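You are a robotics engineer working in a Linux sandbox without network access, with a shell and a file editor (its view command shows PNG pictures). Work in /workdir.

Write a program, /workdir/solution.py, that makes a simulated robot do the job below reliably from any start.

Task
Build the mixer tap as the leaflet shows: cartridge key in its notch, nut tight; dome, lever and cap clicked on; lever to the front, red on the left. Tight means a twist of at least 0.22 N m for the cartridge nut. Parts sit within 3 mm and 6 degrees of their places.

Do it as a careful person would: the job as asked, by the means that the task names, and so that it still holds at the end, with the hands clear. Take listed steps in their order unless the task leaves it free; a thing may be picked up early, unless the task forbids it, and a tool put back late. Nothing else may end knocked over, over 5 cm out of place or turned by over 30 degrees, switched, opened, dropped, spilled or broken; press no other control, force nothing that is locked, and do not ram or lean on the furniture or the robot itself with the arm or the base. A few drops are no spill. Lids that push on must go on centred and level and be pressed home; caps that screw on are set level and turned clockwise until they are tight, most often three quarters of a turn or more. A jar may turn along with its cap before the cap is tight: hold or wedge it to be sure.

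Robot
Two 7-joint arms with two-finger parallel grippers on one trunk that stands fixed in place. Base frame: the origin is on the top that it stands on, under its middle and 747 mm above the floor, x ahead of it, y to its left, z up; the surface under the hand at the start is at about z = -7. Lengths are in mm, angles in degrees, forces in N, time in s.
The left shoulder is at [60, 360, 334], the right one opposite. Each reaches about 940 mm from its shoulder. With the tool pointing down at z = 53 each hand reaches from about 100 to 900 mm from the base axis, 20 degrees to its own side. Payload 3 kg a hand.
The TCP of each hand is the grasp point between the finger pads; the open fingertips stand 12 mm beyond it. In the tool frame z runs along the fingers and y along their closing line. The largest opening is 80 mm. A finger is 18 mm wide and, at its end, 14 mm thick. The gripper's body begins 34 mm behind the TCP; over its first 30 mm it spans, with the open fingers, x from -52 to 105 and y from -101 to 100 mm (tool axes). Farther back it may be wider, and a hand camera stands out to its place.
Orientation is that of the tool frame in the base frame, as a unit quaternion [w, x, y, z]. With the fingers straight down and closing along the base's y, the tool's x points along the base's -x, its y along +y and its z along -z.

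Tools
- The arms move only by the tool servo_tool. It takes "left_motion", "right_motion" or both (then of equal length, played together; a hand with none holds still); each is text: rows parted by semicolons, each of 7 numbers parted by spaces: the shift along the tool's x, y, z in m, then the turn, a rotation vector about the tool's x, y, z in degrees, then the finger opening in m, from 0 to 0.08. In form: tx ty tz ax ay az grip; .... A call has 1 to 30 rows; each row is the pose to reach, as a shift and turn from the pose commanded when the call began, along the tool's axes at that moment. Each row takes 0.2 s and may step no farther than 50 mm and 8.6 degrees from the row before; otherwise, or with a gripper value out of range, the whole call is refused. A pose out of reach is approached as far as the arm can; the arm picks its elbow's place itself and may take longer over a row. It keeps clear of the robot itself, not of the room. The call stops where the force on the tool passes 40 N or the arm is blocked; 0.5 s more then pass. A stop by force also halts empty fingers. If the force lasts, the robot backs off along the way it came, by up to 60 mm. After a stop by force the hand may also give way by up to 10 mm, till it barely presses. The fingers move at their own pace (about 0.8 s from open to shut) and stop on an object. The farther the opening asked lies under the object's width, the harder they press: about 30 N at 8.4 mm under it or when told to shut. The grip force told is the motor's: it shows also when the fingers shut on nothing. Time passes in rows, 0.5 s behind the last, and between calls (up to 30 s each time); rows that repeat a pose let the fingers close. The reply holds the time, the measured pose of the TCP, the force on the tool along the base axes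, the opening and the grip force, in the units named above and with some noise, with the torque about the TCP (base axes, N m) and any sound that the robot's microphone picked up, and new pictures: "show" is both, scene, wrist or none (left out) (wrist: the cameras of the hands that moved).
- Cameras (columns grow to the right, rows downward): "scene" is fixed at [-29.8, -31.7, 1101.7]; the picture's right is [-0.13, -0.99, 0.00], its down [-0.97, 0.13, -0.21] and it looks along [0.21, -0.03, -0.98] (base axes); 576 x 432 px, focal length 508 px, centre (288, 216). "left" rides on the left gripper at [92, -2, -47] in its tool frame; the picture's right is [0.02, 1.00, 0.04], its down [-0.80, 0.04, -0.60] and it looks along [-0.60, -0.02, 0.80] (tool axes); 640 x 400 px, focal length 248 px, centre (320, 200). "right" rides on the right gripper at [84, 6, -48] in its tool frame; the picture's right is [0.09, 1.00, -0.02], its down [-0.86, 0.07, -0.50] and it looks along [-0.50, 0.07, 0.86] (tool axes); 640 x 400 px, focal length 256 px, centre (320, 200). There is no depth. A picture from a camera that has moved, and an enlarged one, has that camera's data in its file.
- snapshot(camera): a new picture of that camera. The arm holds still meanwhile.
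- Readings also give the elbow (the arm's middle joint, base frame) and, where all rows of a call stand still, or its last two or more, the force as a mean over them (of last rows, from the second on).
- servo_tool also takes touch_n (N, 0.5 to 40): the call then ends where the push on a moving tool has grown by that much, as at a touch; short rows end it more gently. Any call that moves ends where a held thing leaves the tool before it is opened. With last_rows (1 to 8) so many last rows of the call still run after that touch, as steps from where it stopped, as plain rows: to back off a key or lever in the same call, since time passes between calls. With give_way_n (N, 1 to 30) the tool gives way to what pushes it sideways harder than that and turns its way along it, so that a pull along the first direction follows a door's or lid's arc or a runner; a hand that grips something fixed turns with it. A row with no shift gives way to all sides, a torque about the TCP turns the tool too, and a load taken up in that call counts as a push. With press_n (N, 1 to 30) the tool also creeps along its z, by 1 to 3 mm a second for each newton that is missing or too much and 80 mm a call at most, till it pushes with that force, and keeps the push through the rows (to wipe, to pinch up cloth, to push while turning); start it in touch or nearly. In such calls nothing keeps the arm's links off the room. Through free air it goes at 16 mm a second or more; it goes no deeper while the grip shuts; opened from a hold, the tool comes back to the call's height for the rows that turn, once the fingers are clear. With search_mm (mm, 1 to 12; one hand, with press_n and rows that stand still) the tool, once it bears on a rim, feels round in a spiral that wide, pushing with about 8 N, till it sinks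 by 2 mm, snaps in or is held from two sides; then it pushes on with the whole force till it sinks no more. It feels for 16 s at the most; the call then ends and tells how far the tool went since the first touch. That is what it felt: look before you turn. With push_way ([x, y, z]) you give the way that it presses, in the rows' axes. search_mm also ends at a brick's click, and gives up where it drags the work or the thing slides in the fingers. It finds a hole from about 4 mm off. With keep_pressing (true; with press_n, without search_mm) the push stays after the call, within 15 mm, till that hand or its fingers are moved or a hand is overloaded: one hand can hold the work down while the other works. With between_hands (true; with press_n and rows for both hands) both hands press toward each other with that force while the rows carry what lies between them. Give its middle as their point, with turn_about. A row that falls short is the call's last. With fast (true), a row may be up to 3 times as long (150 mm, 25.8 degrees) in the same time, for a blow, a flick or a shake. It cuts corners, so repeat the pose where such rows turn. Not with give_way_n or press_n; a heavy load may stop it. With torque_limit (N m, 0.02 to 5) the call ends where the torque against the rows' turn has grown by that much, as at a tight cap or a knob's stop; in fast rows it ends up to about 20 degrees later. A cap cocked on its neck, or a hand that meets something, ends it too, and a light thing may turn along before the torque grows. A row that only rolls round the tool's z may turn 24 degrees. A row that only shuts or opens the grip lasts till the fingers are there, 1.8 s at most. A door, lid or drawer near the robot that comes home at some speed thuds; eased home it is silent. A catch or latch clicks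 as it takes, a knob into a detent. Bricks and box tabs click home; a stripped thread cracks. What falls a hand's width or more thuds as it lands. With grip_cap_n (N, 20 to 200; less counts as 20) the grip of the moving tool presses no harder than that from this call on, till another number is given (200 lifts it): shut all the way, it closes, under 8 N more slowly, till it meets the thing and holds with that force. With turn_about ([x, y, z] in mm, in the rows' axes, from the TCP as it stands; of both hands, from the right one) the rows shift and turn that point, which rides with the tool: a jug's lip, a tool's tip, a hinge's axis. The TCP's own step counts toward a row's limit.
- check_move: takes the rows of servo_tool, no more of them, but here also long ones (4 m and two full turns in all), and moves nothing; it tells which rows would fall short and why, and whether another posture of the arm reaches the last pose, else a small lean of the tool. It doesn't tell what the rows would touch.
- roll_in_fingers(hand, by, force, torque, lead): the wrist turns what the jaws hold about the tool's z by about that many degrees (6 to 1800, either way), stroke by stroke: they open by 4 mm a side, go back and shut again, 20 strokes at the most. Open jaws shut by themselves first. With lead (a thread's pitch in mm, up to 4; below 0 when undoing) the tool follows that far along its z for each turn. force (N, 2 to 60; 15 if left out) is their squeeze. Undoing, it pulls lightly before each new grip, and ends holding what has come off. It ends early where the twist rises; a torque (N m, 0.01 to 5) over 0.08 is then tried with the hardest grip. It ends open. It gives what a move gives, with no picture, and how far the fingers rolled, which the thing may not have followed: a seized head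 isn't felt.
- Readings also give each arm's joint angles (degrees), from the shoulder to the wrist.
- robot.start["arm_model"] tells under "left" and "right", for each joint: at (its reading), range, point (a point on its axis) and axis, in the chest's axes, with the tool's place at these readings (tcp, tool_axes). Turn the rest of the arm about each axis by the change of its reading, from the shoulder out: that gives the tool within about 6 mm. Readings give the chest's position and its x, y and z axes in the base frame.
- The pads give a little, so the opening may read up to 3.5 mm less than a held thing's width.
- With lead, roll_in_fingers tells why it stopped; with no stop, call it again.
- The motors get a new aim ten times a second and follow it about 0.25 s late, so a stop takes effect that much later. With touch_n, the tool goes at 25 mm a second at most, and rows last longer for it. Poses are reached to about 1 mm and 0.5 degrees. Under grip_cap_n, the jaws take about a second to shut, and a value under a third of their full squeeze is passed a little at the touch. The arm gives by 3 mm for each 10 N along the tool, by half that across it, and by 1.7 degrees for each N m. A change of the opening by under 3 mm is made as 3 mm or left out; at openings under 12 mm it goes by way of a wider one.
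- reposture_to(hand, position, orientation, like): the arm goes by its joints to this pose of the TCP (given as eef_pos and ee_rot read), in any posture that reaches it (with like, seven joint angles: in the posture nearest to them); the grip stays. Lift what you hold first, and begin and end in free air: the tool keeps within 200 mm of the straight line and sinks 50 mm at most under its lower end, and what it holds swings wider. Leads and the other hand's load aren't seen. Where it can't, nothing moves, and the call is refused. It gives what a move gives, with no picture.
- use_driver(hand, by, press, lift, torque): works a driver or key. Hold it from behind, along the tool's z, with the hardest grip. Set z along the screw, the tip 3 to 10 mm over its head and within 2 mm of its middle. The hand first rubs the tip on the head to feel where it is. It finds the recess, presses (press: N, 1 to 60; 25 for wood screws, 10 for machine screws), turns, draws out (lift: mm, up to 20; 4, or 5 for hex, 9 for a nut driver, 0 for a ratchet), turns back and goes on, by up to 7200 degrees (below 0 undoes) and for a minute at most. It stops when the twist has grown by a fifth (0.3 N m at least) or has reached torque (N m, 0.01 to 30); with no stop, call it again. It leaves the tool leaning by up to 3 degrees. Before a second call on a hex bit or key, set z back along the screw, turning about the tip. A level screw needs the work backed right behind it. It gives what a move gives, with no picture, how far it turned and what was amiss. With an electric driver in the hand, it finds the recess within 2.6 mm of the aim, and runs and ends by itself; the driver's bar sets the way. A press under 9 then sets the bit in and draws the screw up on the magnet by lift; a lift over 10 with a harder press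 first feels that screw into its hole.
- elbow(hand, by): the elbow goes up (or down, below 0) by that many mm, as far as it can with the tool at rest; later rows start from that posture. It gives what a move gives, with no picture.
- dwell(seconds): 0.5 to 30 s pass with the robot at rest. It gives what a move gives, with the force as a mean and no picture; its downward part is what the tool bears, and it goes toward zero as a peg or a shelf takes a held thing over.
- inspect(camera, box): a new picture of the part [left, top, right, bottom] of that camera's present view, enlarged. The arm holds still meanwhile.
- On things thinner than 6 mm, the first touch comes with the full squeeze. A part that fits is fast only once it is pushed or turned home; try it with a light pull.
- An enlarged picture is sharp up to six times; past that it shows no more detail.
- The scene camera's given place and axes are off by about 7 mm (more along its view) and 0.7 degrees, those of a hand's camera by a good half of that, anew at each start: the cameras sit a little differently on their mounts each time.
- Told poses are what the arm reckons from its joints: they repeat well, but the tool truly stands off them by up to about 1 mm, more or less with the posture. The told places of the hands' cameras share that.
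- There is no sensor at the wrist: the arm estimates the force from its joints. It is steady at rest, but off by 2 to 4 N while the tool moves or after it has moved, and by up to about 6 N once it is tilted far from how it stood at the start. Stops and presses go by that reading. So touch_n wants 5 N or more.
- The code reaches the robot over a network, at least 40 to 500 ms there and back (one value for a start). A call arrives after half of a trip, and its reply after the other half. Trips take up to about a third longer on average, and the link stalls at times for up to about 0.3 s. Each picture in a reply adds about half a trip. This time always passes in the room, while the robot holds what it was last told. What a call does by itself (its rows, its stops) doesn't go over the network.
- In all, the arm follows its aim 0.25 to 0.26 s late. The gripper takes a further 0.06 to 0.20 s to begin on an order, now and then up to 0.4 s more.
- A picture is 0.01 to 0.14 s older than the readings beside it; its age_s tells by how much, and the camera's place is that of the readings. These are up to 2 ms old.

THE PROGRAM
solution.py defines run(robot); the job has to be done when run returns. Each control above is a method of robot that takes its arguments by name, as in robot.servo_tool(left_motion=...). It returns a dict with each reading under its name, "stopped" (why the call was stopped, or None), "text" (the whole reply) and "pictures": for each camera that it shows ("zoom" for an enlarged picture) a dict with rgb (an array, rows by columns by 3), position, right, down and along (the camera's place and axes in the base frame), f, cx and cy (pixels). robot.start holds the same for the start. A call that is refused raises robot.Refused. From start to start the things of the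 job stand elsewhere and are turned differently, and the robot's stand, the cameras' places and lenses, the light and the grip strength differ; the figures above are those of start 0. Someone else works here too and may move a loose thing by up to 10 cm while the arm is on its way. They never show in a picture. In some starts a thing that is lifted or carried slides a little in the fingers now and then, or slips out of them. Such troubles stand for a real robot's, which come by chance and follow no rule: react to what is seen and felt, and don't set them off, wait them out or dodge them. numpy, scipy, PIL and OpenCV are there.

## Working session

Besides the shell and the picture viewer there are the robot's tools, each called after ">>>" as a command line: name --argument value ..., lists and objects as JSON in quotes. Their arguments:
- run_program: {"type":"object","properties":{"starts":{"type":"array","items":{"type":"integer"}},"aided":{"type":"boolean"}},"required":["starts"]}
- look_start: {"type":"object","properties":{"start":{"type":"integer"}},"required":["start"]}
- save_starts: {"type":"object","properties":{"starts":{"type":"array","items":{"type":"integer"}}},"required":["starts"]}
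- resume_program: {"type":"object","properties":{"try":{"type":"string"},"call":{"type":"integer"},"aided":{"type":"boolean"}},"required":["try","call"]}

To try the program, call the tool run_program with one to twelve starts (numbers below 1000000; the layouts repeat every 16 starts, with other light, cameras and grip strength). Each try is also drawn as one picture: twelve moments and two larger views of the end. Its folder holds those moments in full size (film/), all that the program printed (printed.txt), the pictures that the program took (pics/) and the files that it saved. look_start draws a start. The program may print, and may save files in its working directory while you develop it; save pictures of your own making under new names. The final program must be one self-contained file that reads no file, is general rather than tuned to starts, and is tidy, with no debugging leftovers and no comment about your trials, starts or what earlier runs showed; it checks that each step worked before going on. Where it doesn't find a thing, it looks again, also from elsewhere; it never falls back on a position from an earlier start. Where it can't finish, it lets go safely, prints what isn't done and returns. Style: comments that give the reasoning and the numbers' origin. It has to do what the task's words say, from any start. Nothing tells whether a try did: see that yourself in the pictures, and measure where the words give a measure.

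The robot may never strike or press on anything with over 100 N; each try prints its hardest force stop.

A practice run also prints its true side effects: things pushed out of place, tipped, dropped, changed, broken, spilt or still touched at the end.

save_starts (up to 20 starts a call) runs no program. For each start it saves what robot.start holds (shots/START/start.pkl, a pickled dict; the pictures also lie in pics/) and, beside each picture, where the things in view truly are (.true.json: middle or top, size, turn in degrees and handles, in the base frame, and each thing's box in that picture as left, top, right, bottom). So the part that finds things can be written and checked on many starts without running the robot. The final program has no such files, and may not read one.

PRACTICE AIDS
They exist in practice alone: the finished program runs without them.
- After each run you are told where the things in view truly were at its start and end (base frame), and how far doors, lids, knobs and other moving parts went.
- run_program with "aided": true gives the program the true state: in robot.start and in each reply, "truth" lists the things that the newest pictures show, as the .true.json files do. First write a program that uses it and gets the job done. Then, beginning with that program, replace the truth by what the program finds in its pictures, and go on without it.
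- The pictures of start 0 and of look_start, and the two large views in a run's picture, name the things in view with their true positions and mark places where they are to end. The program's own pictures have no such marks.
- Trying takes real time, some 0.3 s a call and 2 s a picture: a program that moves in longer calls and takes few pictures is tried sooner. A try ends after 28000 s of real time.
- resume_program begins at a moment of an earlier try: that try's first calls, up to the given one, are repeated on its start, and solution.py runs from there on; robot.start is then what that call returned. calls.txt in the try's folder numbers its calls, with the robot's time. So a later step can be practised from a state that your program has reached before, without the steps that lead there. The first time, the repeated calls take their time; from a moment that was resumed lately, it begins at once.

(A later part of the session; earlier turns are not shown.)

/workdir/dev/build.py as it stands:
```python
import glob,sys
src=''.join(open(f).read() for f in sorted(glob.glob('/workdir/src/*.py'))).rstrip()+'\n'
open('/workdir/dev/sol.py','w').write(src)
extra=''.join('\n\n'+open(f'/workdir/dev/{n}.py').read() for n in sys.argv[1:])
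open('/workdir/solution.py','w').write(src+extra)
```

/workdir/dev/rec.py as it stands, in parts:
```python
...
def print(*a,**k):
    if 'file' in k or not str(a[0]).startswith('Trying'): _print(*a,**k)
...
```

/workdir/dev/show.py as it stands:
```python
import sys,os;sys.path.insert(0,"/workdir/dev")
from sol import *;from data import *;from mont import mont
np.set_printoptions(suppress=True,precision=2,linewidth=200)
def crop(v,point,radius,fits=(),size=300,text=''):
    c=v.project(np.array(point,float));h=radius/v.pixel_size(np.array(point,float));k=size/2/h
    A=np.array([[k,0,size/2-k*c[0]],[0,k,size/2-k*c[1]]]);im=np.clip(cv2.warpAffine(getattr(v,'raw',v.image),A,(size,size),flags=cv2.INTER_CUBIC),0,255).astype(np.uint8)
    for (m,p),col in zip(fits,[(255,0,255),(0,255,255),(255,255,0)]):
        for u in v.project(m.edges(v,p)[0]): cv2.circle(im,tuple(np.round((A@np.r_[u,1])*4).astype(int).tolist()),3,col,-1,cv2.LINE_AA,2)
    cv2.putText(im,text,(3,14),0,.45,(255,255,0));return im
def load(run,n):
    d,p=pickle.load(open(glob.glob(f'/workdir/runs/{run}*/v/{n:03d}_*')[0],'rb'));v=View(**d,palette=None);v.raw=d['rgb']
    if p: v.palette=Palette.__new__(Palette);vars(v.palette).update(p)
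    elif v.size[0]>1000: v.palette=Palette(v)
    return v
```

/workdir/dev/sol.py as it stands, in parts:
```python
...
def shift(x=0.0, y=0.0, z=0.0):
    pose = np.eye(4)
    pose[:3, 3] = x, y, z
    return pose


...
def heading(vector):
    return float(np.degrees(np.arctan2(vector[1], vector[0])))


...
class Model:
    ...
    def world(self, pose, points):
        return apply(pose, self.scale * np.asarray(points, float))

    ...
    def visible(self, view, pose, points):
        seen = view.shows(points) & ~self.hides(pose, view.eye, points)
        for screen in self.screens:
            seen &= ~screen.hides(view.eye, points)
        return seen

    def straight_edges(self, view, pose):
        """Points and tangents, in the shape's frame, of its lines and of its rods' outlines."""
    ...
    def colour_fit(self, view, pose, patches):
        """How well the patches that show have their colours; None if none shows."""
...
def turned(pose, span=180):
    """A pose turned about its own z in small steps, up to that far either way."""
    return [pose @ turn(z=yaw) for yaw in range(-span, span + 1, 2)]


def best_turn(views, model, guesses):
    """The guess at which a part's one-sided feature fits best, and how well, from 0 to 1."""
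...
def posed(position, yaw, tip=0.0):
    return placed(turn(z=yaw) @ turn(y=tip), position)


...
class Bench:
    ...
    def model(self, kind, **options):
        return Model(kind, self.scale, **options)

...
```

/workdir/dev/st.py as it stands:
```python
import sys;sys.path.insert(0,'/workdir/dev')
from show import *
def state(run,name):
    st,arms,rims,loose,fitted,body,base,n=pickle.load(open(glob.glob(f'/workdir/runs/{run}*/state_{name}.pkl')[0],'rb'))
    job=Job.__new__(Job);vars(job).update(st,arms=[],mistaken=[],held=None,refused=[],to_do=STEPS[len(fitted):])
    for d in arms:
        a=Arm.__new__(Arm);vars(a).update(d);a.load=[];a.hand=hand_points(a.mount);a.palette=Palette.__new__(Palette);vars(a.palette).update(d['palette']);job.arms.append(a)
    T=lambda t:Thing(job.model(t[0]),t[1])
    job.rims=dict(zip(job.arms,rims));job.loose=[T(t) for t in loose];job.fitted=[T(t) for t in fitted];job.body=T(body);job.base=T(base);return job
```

>>> resume_program --try "036_start112" --call 305

```text
start 112: the program ran to its end; ended at 749 s after 176 calls; force stops 0; side effects: none; picture: runs/038_start112/film.png
truly, at the start (base frame, mm): glide ring middle [143.0, 162.0, 14.0], turned 75.0 degrees; swivel spout middle [254.0, -89.0, 15.0], turned 94.0 degrees; glide ring middle [133.0, 87.0, 14.0], turned 57.0 degrees; mixer cartridge middle [397.0, -410.0, 23.0], turned 81.0 degrees; heat stop ring middle [122.0, 15.0, 15.0], turned 27.0 degrees; cartridge nut middle [88.0, -243.0, 1.0], turned 18.0 degrees; dome cover middle [400.0, -118.0, 6.0], turned -6.0 degrees; mixer lever middle [229.0, -579.0, 9.0], turned -13.0 degrees; red and blue index cap middle [223.0, -201.0, -1.0], turned 89.0 degrees; leaflet middle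 [543.0, -262.0, 125.0], turned -90.0 degrees; tap grease carton middle [610.0, 271.0, 12.0], turned -104.0 degrees
truly, at the end (base frame, mm): glide ring middle [283.0, -182.0, 71.0], turned 57.0 degrees; swivel spout middle [233.0, -180.0, 61.0], turned -92.0 degrees; glide ring middle [284.0, -182.0, 31.0], turned 69.0 degrees; mixer cartridge middle [285.0, -182.0, 85.0], turned -89.0 degrees; heat stop ring middle [122.0, 15.0, 15.0], turned 27.0 degrees; cartridge nut middle [88.0, -243.0, 1.0], turned 18.0 degrees; dome cover middle [400.0, -118.0, 6.0], turned -6.0 degrees; mixer lever middle [301.0, -531.0, 9.0], turned 1.0 degrees; red and blue index cap middle [371.0, 39.0, -1.0], turned 90.0 degrees
```

```bash
cd /workdir && grep -h "^MAP" runs/038*/log.txt | cut -c5-
```

```text
mounts [ 96.64  -4.9  -48.75] [ 81.58   8.46 -41.77]
right [-23.  -37.5 -38.1 136.  -22.6  76.1  20.5] (227, 242, 257, 272, 287)
 -30 |bbb jjj jjj jjj bbb | floor -0
 -20 |bbb bbb jjj jjj jjj | floor 17
  30 |jjj jjj jjj jjj jjj | floor 29
  40 |bbb bbb ++b +bb bbb | floor 17
  50 |bbb bbb ++b bbb bbb | floor 5
  60 |bbb bbb +++ bbb bbb | floor -7
left [-23.  -37.5 -38.1 136.  -22.6  76.1  20.5] (227, 242, 257, 272, 287)
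 -30 |bbb bbb +bb bbb bbb | floor -2
 -25 |bbb bbb +bb +bb bbb | floor 8
 -20 |bbb aaa +bb +bb bbb | floor 18
 -10 |aaa aaa aaa aaa aaa | floor 38
   0 |aaa aaa aaa aaa aaa | floor 49
  30 |bbb aaa +aa bbb bbb | floor 29
  40 |bbb bbb ++b bbb bbb | floor 17
  50 |bbb bbb ++b bbb bbb | floor 5
  60 |bbb bbb ++j bbb bbb | floor -7
left [-63.7 -28.5  -5.1 136.9  -2.3  71.5   2.5] (227, 242, 257, 272, 287)
 -30 |bbb bbb +bb bbb bbb | floor -2
 -25 |bbb bbb +bb +bb bbb | floor 8
 -20 |bbb bbb +bb +bb bbb | floor 18
 -10 |aaa aaa +bb +bb bbb | floor 38
   0 |aaa aaa aaa aaa aaa | floor 49
  30 |bbb aaa aaa bbb bbb | floor 29
  40 |bbb bbb ++b bbb bbb | floor 17
  50 |bbb bbb ++b bbb bbb | floor 5
  60 |bbb bbb ++j bbb bbb | floor -7
left [-108.3  -34.1   32.   136.2   18.4   74.7  -16.3] (227, 242, 257, 272, 287)
 -30 |bbb bbb +bb bbb bbb | floor -2
 -25 |bbb bbb +bb +bb bbb | floor 8
 -20 |bbb bbb +bb +bb bbb | floor 18
 -10 |bbb +bb +bb +bb bbb | floor 38
   0 |aaa aaa aaa aaa aaa | floor 49
  30 |aaa aaa aaa bbb bbb | floor 29
  40 |bbb bbb ++b bbb bbb | floor 17
  50 |bbb bbb ++b bbb bbb | floor 5
  60 |bbb bbb ++j bbb bbb | floor -7
```

```bash
cd /workdir; python3 dev/build.py; cat > dev/t_x.py <<'E'
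from st import *
ims=[]
for run,k,n,pos in (('036_start113',3,29,(476.7,-408.4,29.8)),('036_start113',3,36,(490.1,240.4,30.0))):
    j=state(run,k);v=load(run,n);m=j.model('cartridge');c=heading(v.eye-np.array(pos));print(c)
    for y in range(120,241,10):
        p=posed(pos,c+y);pts,t=m.straight_edges(v,p);pts=m.world(p,pts);s=m.visible(v,p,pts);print(y,m.colour_fit(v,p,m.shape.marks),s.sum(),'%.2f'%best_turn([v],m,[p])[1],end=' | ')
    ims.append(crop(v,pos,40,[(m,best_turn([v],m,turned(shift(*pos)))[0])],380))
for run,n in (('036_start113',30),('036_start113',37)): ims.append(cv2.resize(load(run,n).raw[:,120:520],(380,380)))
cv2.imwrite('dev/m.png',np.hstack(ims)[...,::-1])
E
dev/py dev/t_x.py
```

```text
-130.53135521858914
120 0.20000000298023224 26 0.12 | 130 0.20000000298023224 20 0.08 | 140 0.20000000298023224 16 0.10 | 150 0.20000000298023224 12 0.21 | 160 None 7 0.13 | 170 None 2 0.09 | 180 None 2 0.09 | 190 None 2 0.09 | 200 None 7 0.13 | 210 0.20000000298023224 12 0.20 | 220 0.20000000298023224 16 0.09 | 230 0.20000000298023224 20 0.13 | 240 0.20000000298023224 26 0.11 | 118.60657513443641
120 0.20000000298023224 25 0.11 | 130 0.20000000298023224 19 0.10 | 140 0.20000000298023224 14 0.13 | 150 None 12 0.20 | 160 None 5 0.10 | 170 None 2 0.10 | 180 None 2 0.10 | 190 None 2 0.10 | 200 None 5 0.10 | 210 None 12 0.20 | 220 0.20000000298023224 14 0.13 | 230 0.20000000298023224 19 0.11 | 240 0.20000000298023224 25 0.14 | 
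```

View /workdir/dev/m.png

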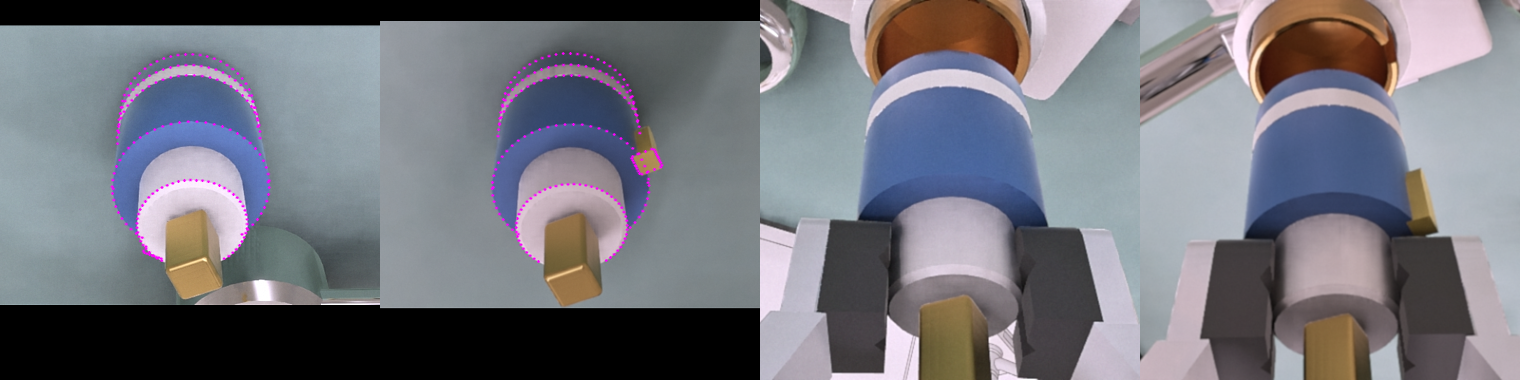

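```bash
cd /workdir && wc -l src/*.py && cat src/1_head.py src/5_arm.py
```

```text
   86 src/1_head.py
  126 src/2_shapes.py
  347 src/3_vision.py
  269 src/4_survey.py
  282 src/5_arm.py
  270 src/6_bench.py
  531 src/7_job.py
 1911 total
"""Builds the mixer tap of the leaflet with a two-armed robot.

Each hand first calibrates its camera on its own finger pads. The table is then surveyed from
above, and the nine parts are fitted in the leaflet's order. Every part is measured by matching
a model of its edges to close pictures: before the grip, in the hand, and again in its seat.

Lengths are in mm, angles in degrees, forces in N. Poses are 4 x 4 matrices in the base frame.
"""
import contextlib
import functools
import itertools
import re
from dataclasses import dataclass, field, replace

import cv2
import numpy as np
from scipy.ndimage import maximum_filter1d
from scipy.spatial.transform import Rotation


# --------------------------------------------------------------------------------------------
# Poses
# --------------------------------------------------------------------------------------------

def shift(x=0.0, y=0.0, z=0.0):
    pose = np.eye(4)
    pose[:3, 3] = x, y, z
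    return pose


def turn(x=0.0, y=0.0, z=0.0):
    """The turn by a rotation vector."""
    pose = np.eye(4)
    pose[:3, :3] = cv2.Rodrigues(np.radians([float(x), float(y), float(z)]))[0]
    return pose


def placed(pose, position):
    """The same orientation at another position."""
    pose = pose.copy()
    pose[:3, 3] = position
    return pose


def raised(pose, by):
    return shift(z=by) @ pose


def inverse(pose):
    return np.linalg.inv(pose)


def apply(pose, points):
    return np.asarray(points, float) @ pose[:3, :3].T + pose[:3, 3]


def rotation_vector(pose):
    return Rotation.from_matrix(pose[:3, :3]).as_rotvec(degrees=True)


def unit(vectors):
    return vectors / (np.linalg.norm(vectors, axis=-1, keepdims=True) + 1e-12)


def heading(vector):
    return float(np.degrees(np.arctan2(vector[1], vector[0])))


def wrap(angle):
    return (angle + 180.0) % 360.0 - 180.0


def lean(pose):
    """The angle between a pose's z axis and the vertical."""
    return float(np.degrees(np.arccos(np.clip(pose[2, 2], -1.0, 1.0))))


def gap(a, b):
    """The distance between two poses as seen from above."""
    return float(np.linalg.norm(a[:2, 3] - b[:2, 3]))


class Trouble(Exception):
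    """A step didn't work out; it may be tried again."""


# --------------------------------------------------------------------------------------------
# The arms
# --------------------------------------------------------------------------------------------

DOWN = turn(y=180)  # fingers down, with the camera on the robot's side of them
WIDE = 80.0         # the largest opening
NARROW = 14.0       # an opening at which the fingers hide little from a distant view
STICTION = np.diag([0.6] * 3 + [0.2] * 3) ** 2  # the variance of a hand's pose about its aim
OUT_OF_REACH = 'out of reach'


def hand_yaw(pose):
    """How far the closing line of the fingers is turned from that of DOWN."""
    return heading(pose[:3, 1]) - 90.0


def blend(a, b, part):
    return placed(a @ turn(*part * rotation_vector(inverse(a) @ b)),
                  a[:3, 3] + part * (b[:3, 3] - a[:3, 3]))


def apart(a, b):
    """How different two poses are; a degree counts as a millimetre."""
    step = inverse(a) @ b
    return float(np.linalg.norm([*step[:3, 3], *rotation_vector(step)]))


def told_camera(picture):
    camera = shift(*picture['position'])
    camera[:3, :3] = Rotation.from_matrix(
        np.c_[picture['right'], picture['down'], picture['along']]).as_matrix()
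    return camera


def rows_text(start, poses, opening):
    rows, last = [], np.zeros(3)
    for pose in poses:
        step = inverse(start) @ pose
        vector = rotation_vector(step)
        # Past half a turn the vector has to grow on, or the wrist would go round the other way.
        last = min(vector, vector - 360 * unit(vector), key=lambda v: np.linalg.norm(v - last))
        rows.append(' '.join(f'{value:.5f}' for value in (*step[:3, 3] / 1000, *last, opening / 1000)))
    return ';'.join(rows)


class Arm:
    """One arm with its gripper and its camera."""

    def __init__(self, robot, side):
        self.robot, self.side = robot, side
        self.sign = 1 if side == 'left' else -1
        self.shoulder = np.add(robot.start['chest position'],
                               robot.start['arm_model'][side]['point'][1])
        self.opening = WIDE
        self.palette = None
        self.clicked = False  # whether a catch was heard to take, and not to let go again
        self.load = []  # points on the underside of what it carries, in the tool frame
        self.read(robot.start)
        self.aim, self.doubt = self.pose, 0.1 * STICTION
        picture = robot.start['pictures'][side]
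        self.focal, self.frame = picture['f'], np.array(picture['rgb'].shape[1::-1])
        self.mount = self.told_mount = inverse(self.pose) @ told_camera(picture)
        self.hand = hand_points(self.mount)

    def read(self, reply):
        self.reply = reply
        w, *xyz = reply[self.side + '_ee_rot']
        self.pose = shift(*reply[self.side + '_eef_pos'])
        self.pose[:3, :3] = Rotation.from_quat([*xyz, w]).as_matrix()
        self.width = reply[self.side + '_gripper_width']
        self.force = np.array(reply[self.side + '_wrist_force'])
        self.joints = np.array(reply[self.side + '_joint angles'])
        for sound in re.findall('snap|pop', str(reply.get('heard'))):
            self.clicked = sound == 'snap'

    def servo(self, poses, **options):
        """Plays poses as rows. Returns why they were not all played, or None."""
        options[self.side + '_motion'] = rows_text(self.aim, poses, self.opening)
        self.read(self.robot.servo_tool(**options))
        stopped = self.reply['stopped']
        if 'out of reach' in self.reply['text']:
            self.forget_aim()
            return stopped or (OUT_OF_REACH if apart(self.pose, poses[-1]) > 3 else None)
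        if not stopped:
            self.track_aim(poses[-1])
        elif "row's line" in stopped:  # a touch, after which the hand may give way a little
            passed = [blend(a, b, part) for a, b in zip([self.aim, *poses], poses)
                      for part in np.linspace(0, 1, 21)]
            self.aim = min(passed, key=lambda pose: apart(pose, self.pose))
            self.doubt += STICTION
        if apart(self.aim, self.pose) > 15 or (stopped and "row's line" not in stopped):
            self.forget_aim()
        return stopped

    # Rows count from the pose commanded, which the readings don't tell. It is tracked row by
    # row, and a Kalman filter wears down what doubt a stop has left about it.

    def forget_aim(self):
        self.aim, self.doubt = self.pose, 4 * STICTION

    def track_aim(self, aim):
        carry = np.eye(6)
        carry[:3, 3:] = np.radians(np.cross(np.eye(3), (aim - self.aim)[:3, 3])).T
        self.aim, self.doubt = aim, carry @ self.doubt @ carry.T

    def correct_aim(self):
        """In free air the hand comes as near to its aim as its joints' friction allows."""
        off = np.r_[(self.pose - self.aim)[:3, 3], rotation_vector(self.pose @ inverse(self.aim))]
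        self.doubt += np.diag(np.maximum(off ** 2 - 5 * STICTION.diagonal(), 0))
        gain = self.doubt @ np.linalg.inv(self.doubt + STICTION)
        step = gain @ off
        self.aim = placed(turn(*step[3:]) @ self.aim, self.aim[:3, 3] + step[:3])
        self.doubt -= gain @ self.doubt

    def go(self, *targets, pace=40.0, back_out=True, **options):
        """Moves through the targets in straight lines, by `pace` mm a row. Returns why it
        stopped early, or None."""
        poses = []
        for a, b in zip((self.aim, *targets), targets):
            step = inverse(a) @ b
            count = int(max(np.linalg.norm(step[:3, 3]) / pace,
                            np.linalg.norm(rotation_vector(step)) / 8.3)) + 1
            poses += [blend(a, b, (k + 1) / count) for k in range(count)]
        most = 30 if pace < 10 else 20  # rows to a call; 20 long ones make under half a turn
        for rows in np.array_split(poses, -(-len(poses) // most)):
            start = self.aim
            stopped = self.servo(list(rows), **options)
            if stopped == OUT_OF_REACH and back_out:  # the way in is the one sure way out
                self.go(*rows[-2::-1], start, pace=pace, back_out=False)
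            if stopped:
                return stopped
        return None

    def move(self, *targets, **options):
        """Like `go`, for moves that should meet nothing."""
        far = apart(self.aim, targets[-1]) > 3
        stopped = self.go(*targets, **options)
        if stopped:
            raise Trouble(f'the {self.side} hand was held up ({stopped.split(";")[0]})')
        if far:
            self.correct_aim()

    def push(self, target, force, pace=1.5):
        """Goes down to a target or till it pushes with that force, and eases off again."""
        self.go(target, pace=pace, touch_n=force)
        sunk = self.pose[2, 3] - self.aim[2, 3]
        if sunk > 1.5:
            self.go(raised(self.aim, sunk))

    def set_opening(self, opening):
        self.opening = float(np.clip(opening, 0, WIDE))
        self.servo([self.aim] * 3)

    def roll(self, by, **options):
        """Turns what lies between the fingers, with the hardest squeeze: under a lighter one
        the pads slide round unnoticed. Returns whether the twist stopped it."""
        self.read(self.robot.roll_in_fingers(hand=self.side, by=by, force=30, **options))
        self.opening = min(self.width, WIDE)
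        self.forget_aim()
        return 'twist' in (self.reply['stopped'] or '')

    def take_posture(self, pose, like):
        *xyz, w = Rotation.from_matrix(pose[:3, :3]).as_quat().tolist()
        self.read(self.robot.reposture_to(hand=self.side, position=pose[:3, 3].tolist(),
                                          orientation=[w, *xyz], like=like))
        self.forget_aim()

    def raise_elbow(self):
        """Brings the elbow back on top, if it has crept far round to one side."""
        elbow = self.reply[self.side + '_elbow'] - self.shoulder
        if abs(apply(turn(z=-self.bearing(self.pose[:3, 3])), elbow)[1]) > 110:
            self.read(self.robot.elbow(hand=self.side, by=300))
            self.doubt += STICTION
            self.correct_aim()

    def unflip(self):
        """A wrist that has flipped over can't follow rows far; it is righted on the way up."""
        if self.joints[5] < 0 and abs(self.joints[4]) > 90:
            self.go(raised(self.aim, 150), back_out=False)
            bearing = self.bearing(self.pose[:3, 3])
            upright = placed(turn(z=bearing) @ DOWN, (*self.pose[:2, 3], 400))
            self.take_posture(upright, [-self.sign * bearing, -29, 0, 137, 0, 71, 0])

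    def bearing(self, point):
        return heading(point - self.shoulder)

    def twist(self, pose):
        """The angle of the last joint at a pose, counted from the middle of its range."""
        return wrap(self.sign * (hand_yaw(pose) - self.bearing(apply(pose, (0, 0, -207)))) + 45)

    def posture(self, pose):
        """How far the wrist is from the shoulder, and how far it is bent with the elbow on top.
        From the arm's model: the wrist's centre lies 207 mm behind the TCP and 88 mm toward the
        shoulder; upper arm and forearm span 327 and 393 mm, the latter 12 degrees off its axis."""
        way = apply(pose, (0, 0, -207)) - self.shoulder
        wrist = np.linalg.norm(way[:2]) - 88, way[2]
        stretch = np.hypot(*wrist)
        corner = np.arccos(min((393 ** 2 + stretch ** 2 - 327 ** 2) / (2 * 393 * stretch), 1))
        forearm = heading(wrist) - np.degrees(corner) - 12
        return stretch, forearm - heading((pose[:2, 2] @ unit(way[:2]), pose[2, 2]))

    def strain(self, pose):
        """From 0 for an easy pose to 1 at the end of the wrist's or of the elbow's range."""
        stretch, bend = self.posture(pose)
        return max(ramp(abs(self.twist(pose)), 120, 160), ramp(bend, 5, -25),
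                   ramp(stretch, 270, 205), ramp(stretch, 660, 725))

    def arc(self, a, b, turning=(0.0, 1.0), front=420.0, spacing=1.0):
        """Poses that swing round the shoulder from a to b, but not needlessly far ahead, where
        the leaflet stands. The wrist turns the way it can, during the given part of the swing."""
        ends = np.array([(np.linalg.norm((pose[:3, 3] - self.shoulder)[:2]),
                          self.bearing(pose[:3, 3]), pose[2, 3]) for pose in (a, b)])
        swing = ends[1, 1] - ends[0, 1]
        rough = self.sign * (self.twist(b) - self.twist(a))
        twist = rough + wrap(hand_yaw(b) - hand_yaw(a) - swing - rough)
        count = max((abs(swing) + abs(twist) / np.ptp(turning)) / 8, gap(a, b) / 24)
        poses = []
        for part in np.linspace(0, 1, int(count / spacing) + 2):
            radius, bearing, z = ends[0] + part * (ends[1] - ends[0])
            position = apply(turn(z=bearing), (radius, 0, 0)) + (*self.shoulder[:2], z)
            limits = [end[0, 3] - gap(end, shift(*position)) for end in (a, b)]
            position[0] = min(position[0], max(front, *limits))
            turned = ramp(part, *turning)
            poses.append(placed(turn(z=part * swing + turned * twist)
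                                @ blend(a, turn(z=-swing - twist) @ b, turned), position))
        return poses

    def reaches(self, poses):
        """Whether the arm says that it can follow these poses from where it is."""
        rows = {self.side + '_motion': rows_text(self.aim, poses, self.opening)}
        try:
            return 'fall short' not in self.robot.check_move(**rows)['text']
        except self.robot.Refused:
            return False

    def view_of(self, picture, rgb=None, factor=1):
        self.pose = told_camera(picture) @ inverse(self.told_mount)
        return View(picture['rgb'] if rgb is None else rgb, factor * picture['f'],
                    (factor * picture['cx'], factor * picture['cy']),
                    self.pose @ self.mount, self.pose, self.width, self.palette)

    def enlarge(self, corner, size):
        box = [int(round(value)) for value in (*corner, *(corner + size))]
        return self.robot.inspect(camera=self.side, box=box)['pictures']['zoom']

    def look(self, point, radius):
        """An enlarged view of a ball round a point."""
        local = apply(inverse(self.pose @ self.mount), point)
        distance = np.linalg.norm(local)
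        part = np.clip(2 * radius * self.focal * distance / local[2] ** 2 / self.frame[1], 0.2, 1)
        size = self.frame * round(part * 40) / 40  # whole pixels, in the frame's own proportions
        middle = self.frame / 2 + self.focal * local[:2] / local[2]
        return self.view_of(self.enlarge(np.clip(middle - size / 2, 0, self.frame - size).round(), size))

    def overview(self):
        """The whole view at twice the resolution, from four enlarged quarters. Each has an
        exposure of its own, which is matched to that of the plain picture."""
        plain = self.robot.snapshot(camera=self.side)['pictures'][self.side]
        rgb = cv2.resize(plain['rgb'], None, fx=2, fy=2).astype(np.float32)
        width, height = self.frame
        for u, v in itertools.product((0, width), (0, height)):
            quarter = rgb[v:v + height, u:u + width]
            sharp = self.enlarge(np.array([u, v]) / 2, self.frame / 2)['rgb']
            quarter[:] = sharp * np.median(quarter / np.maximum(sharp, 1), axis=(0, 1))
        return self.view_of(plain, rgb, 2)

    def calibrate(self):
        """The camera's told place is several mm off. The pads show where it truly is against
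        the grasp point, which is all that matters for gripping and fitting."""
        views, self.mount = [], self.told_mount
        for opening, sides in ((WIDE, [-1, 1]), (NARROW, [0])):
            self.set_opening(opening)
            for side in sides:
                view = self.look(apply(self.pose, (0, 45 * side, 2)), 21)
                views.append(view.moved(inverse(view.tool)))
        pads, share = match(views, Pads, [np.eye(4)], (12, 10, 15), (20, 20, 20, 2, 2, 2), step=1.2)
        if share < 0.7:
            raise Trouble(f'the {self.side} camera does not show the finger pads')
        self.mount = inverse(pads) @ self.mount
        self.hand = hand_points(self.mount)
```

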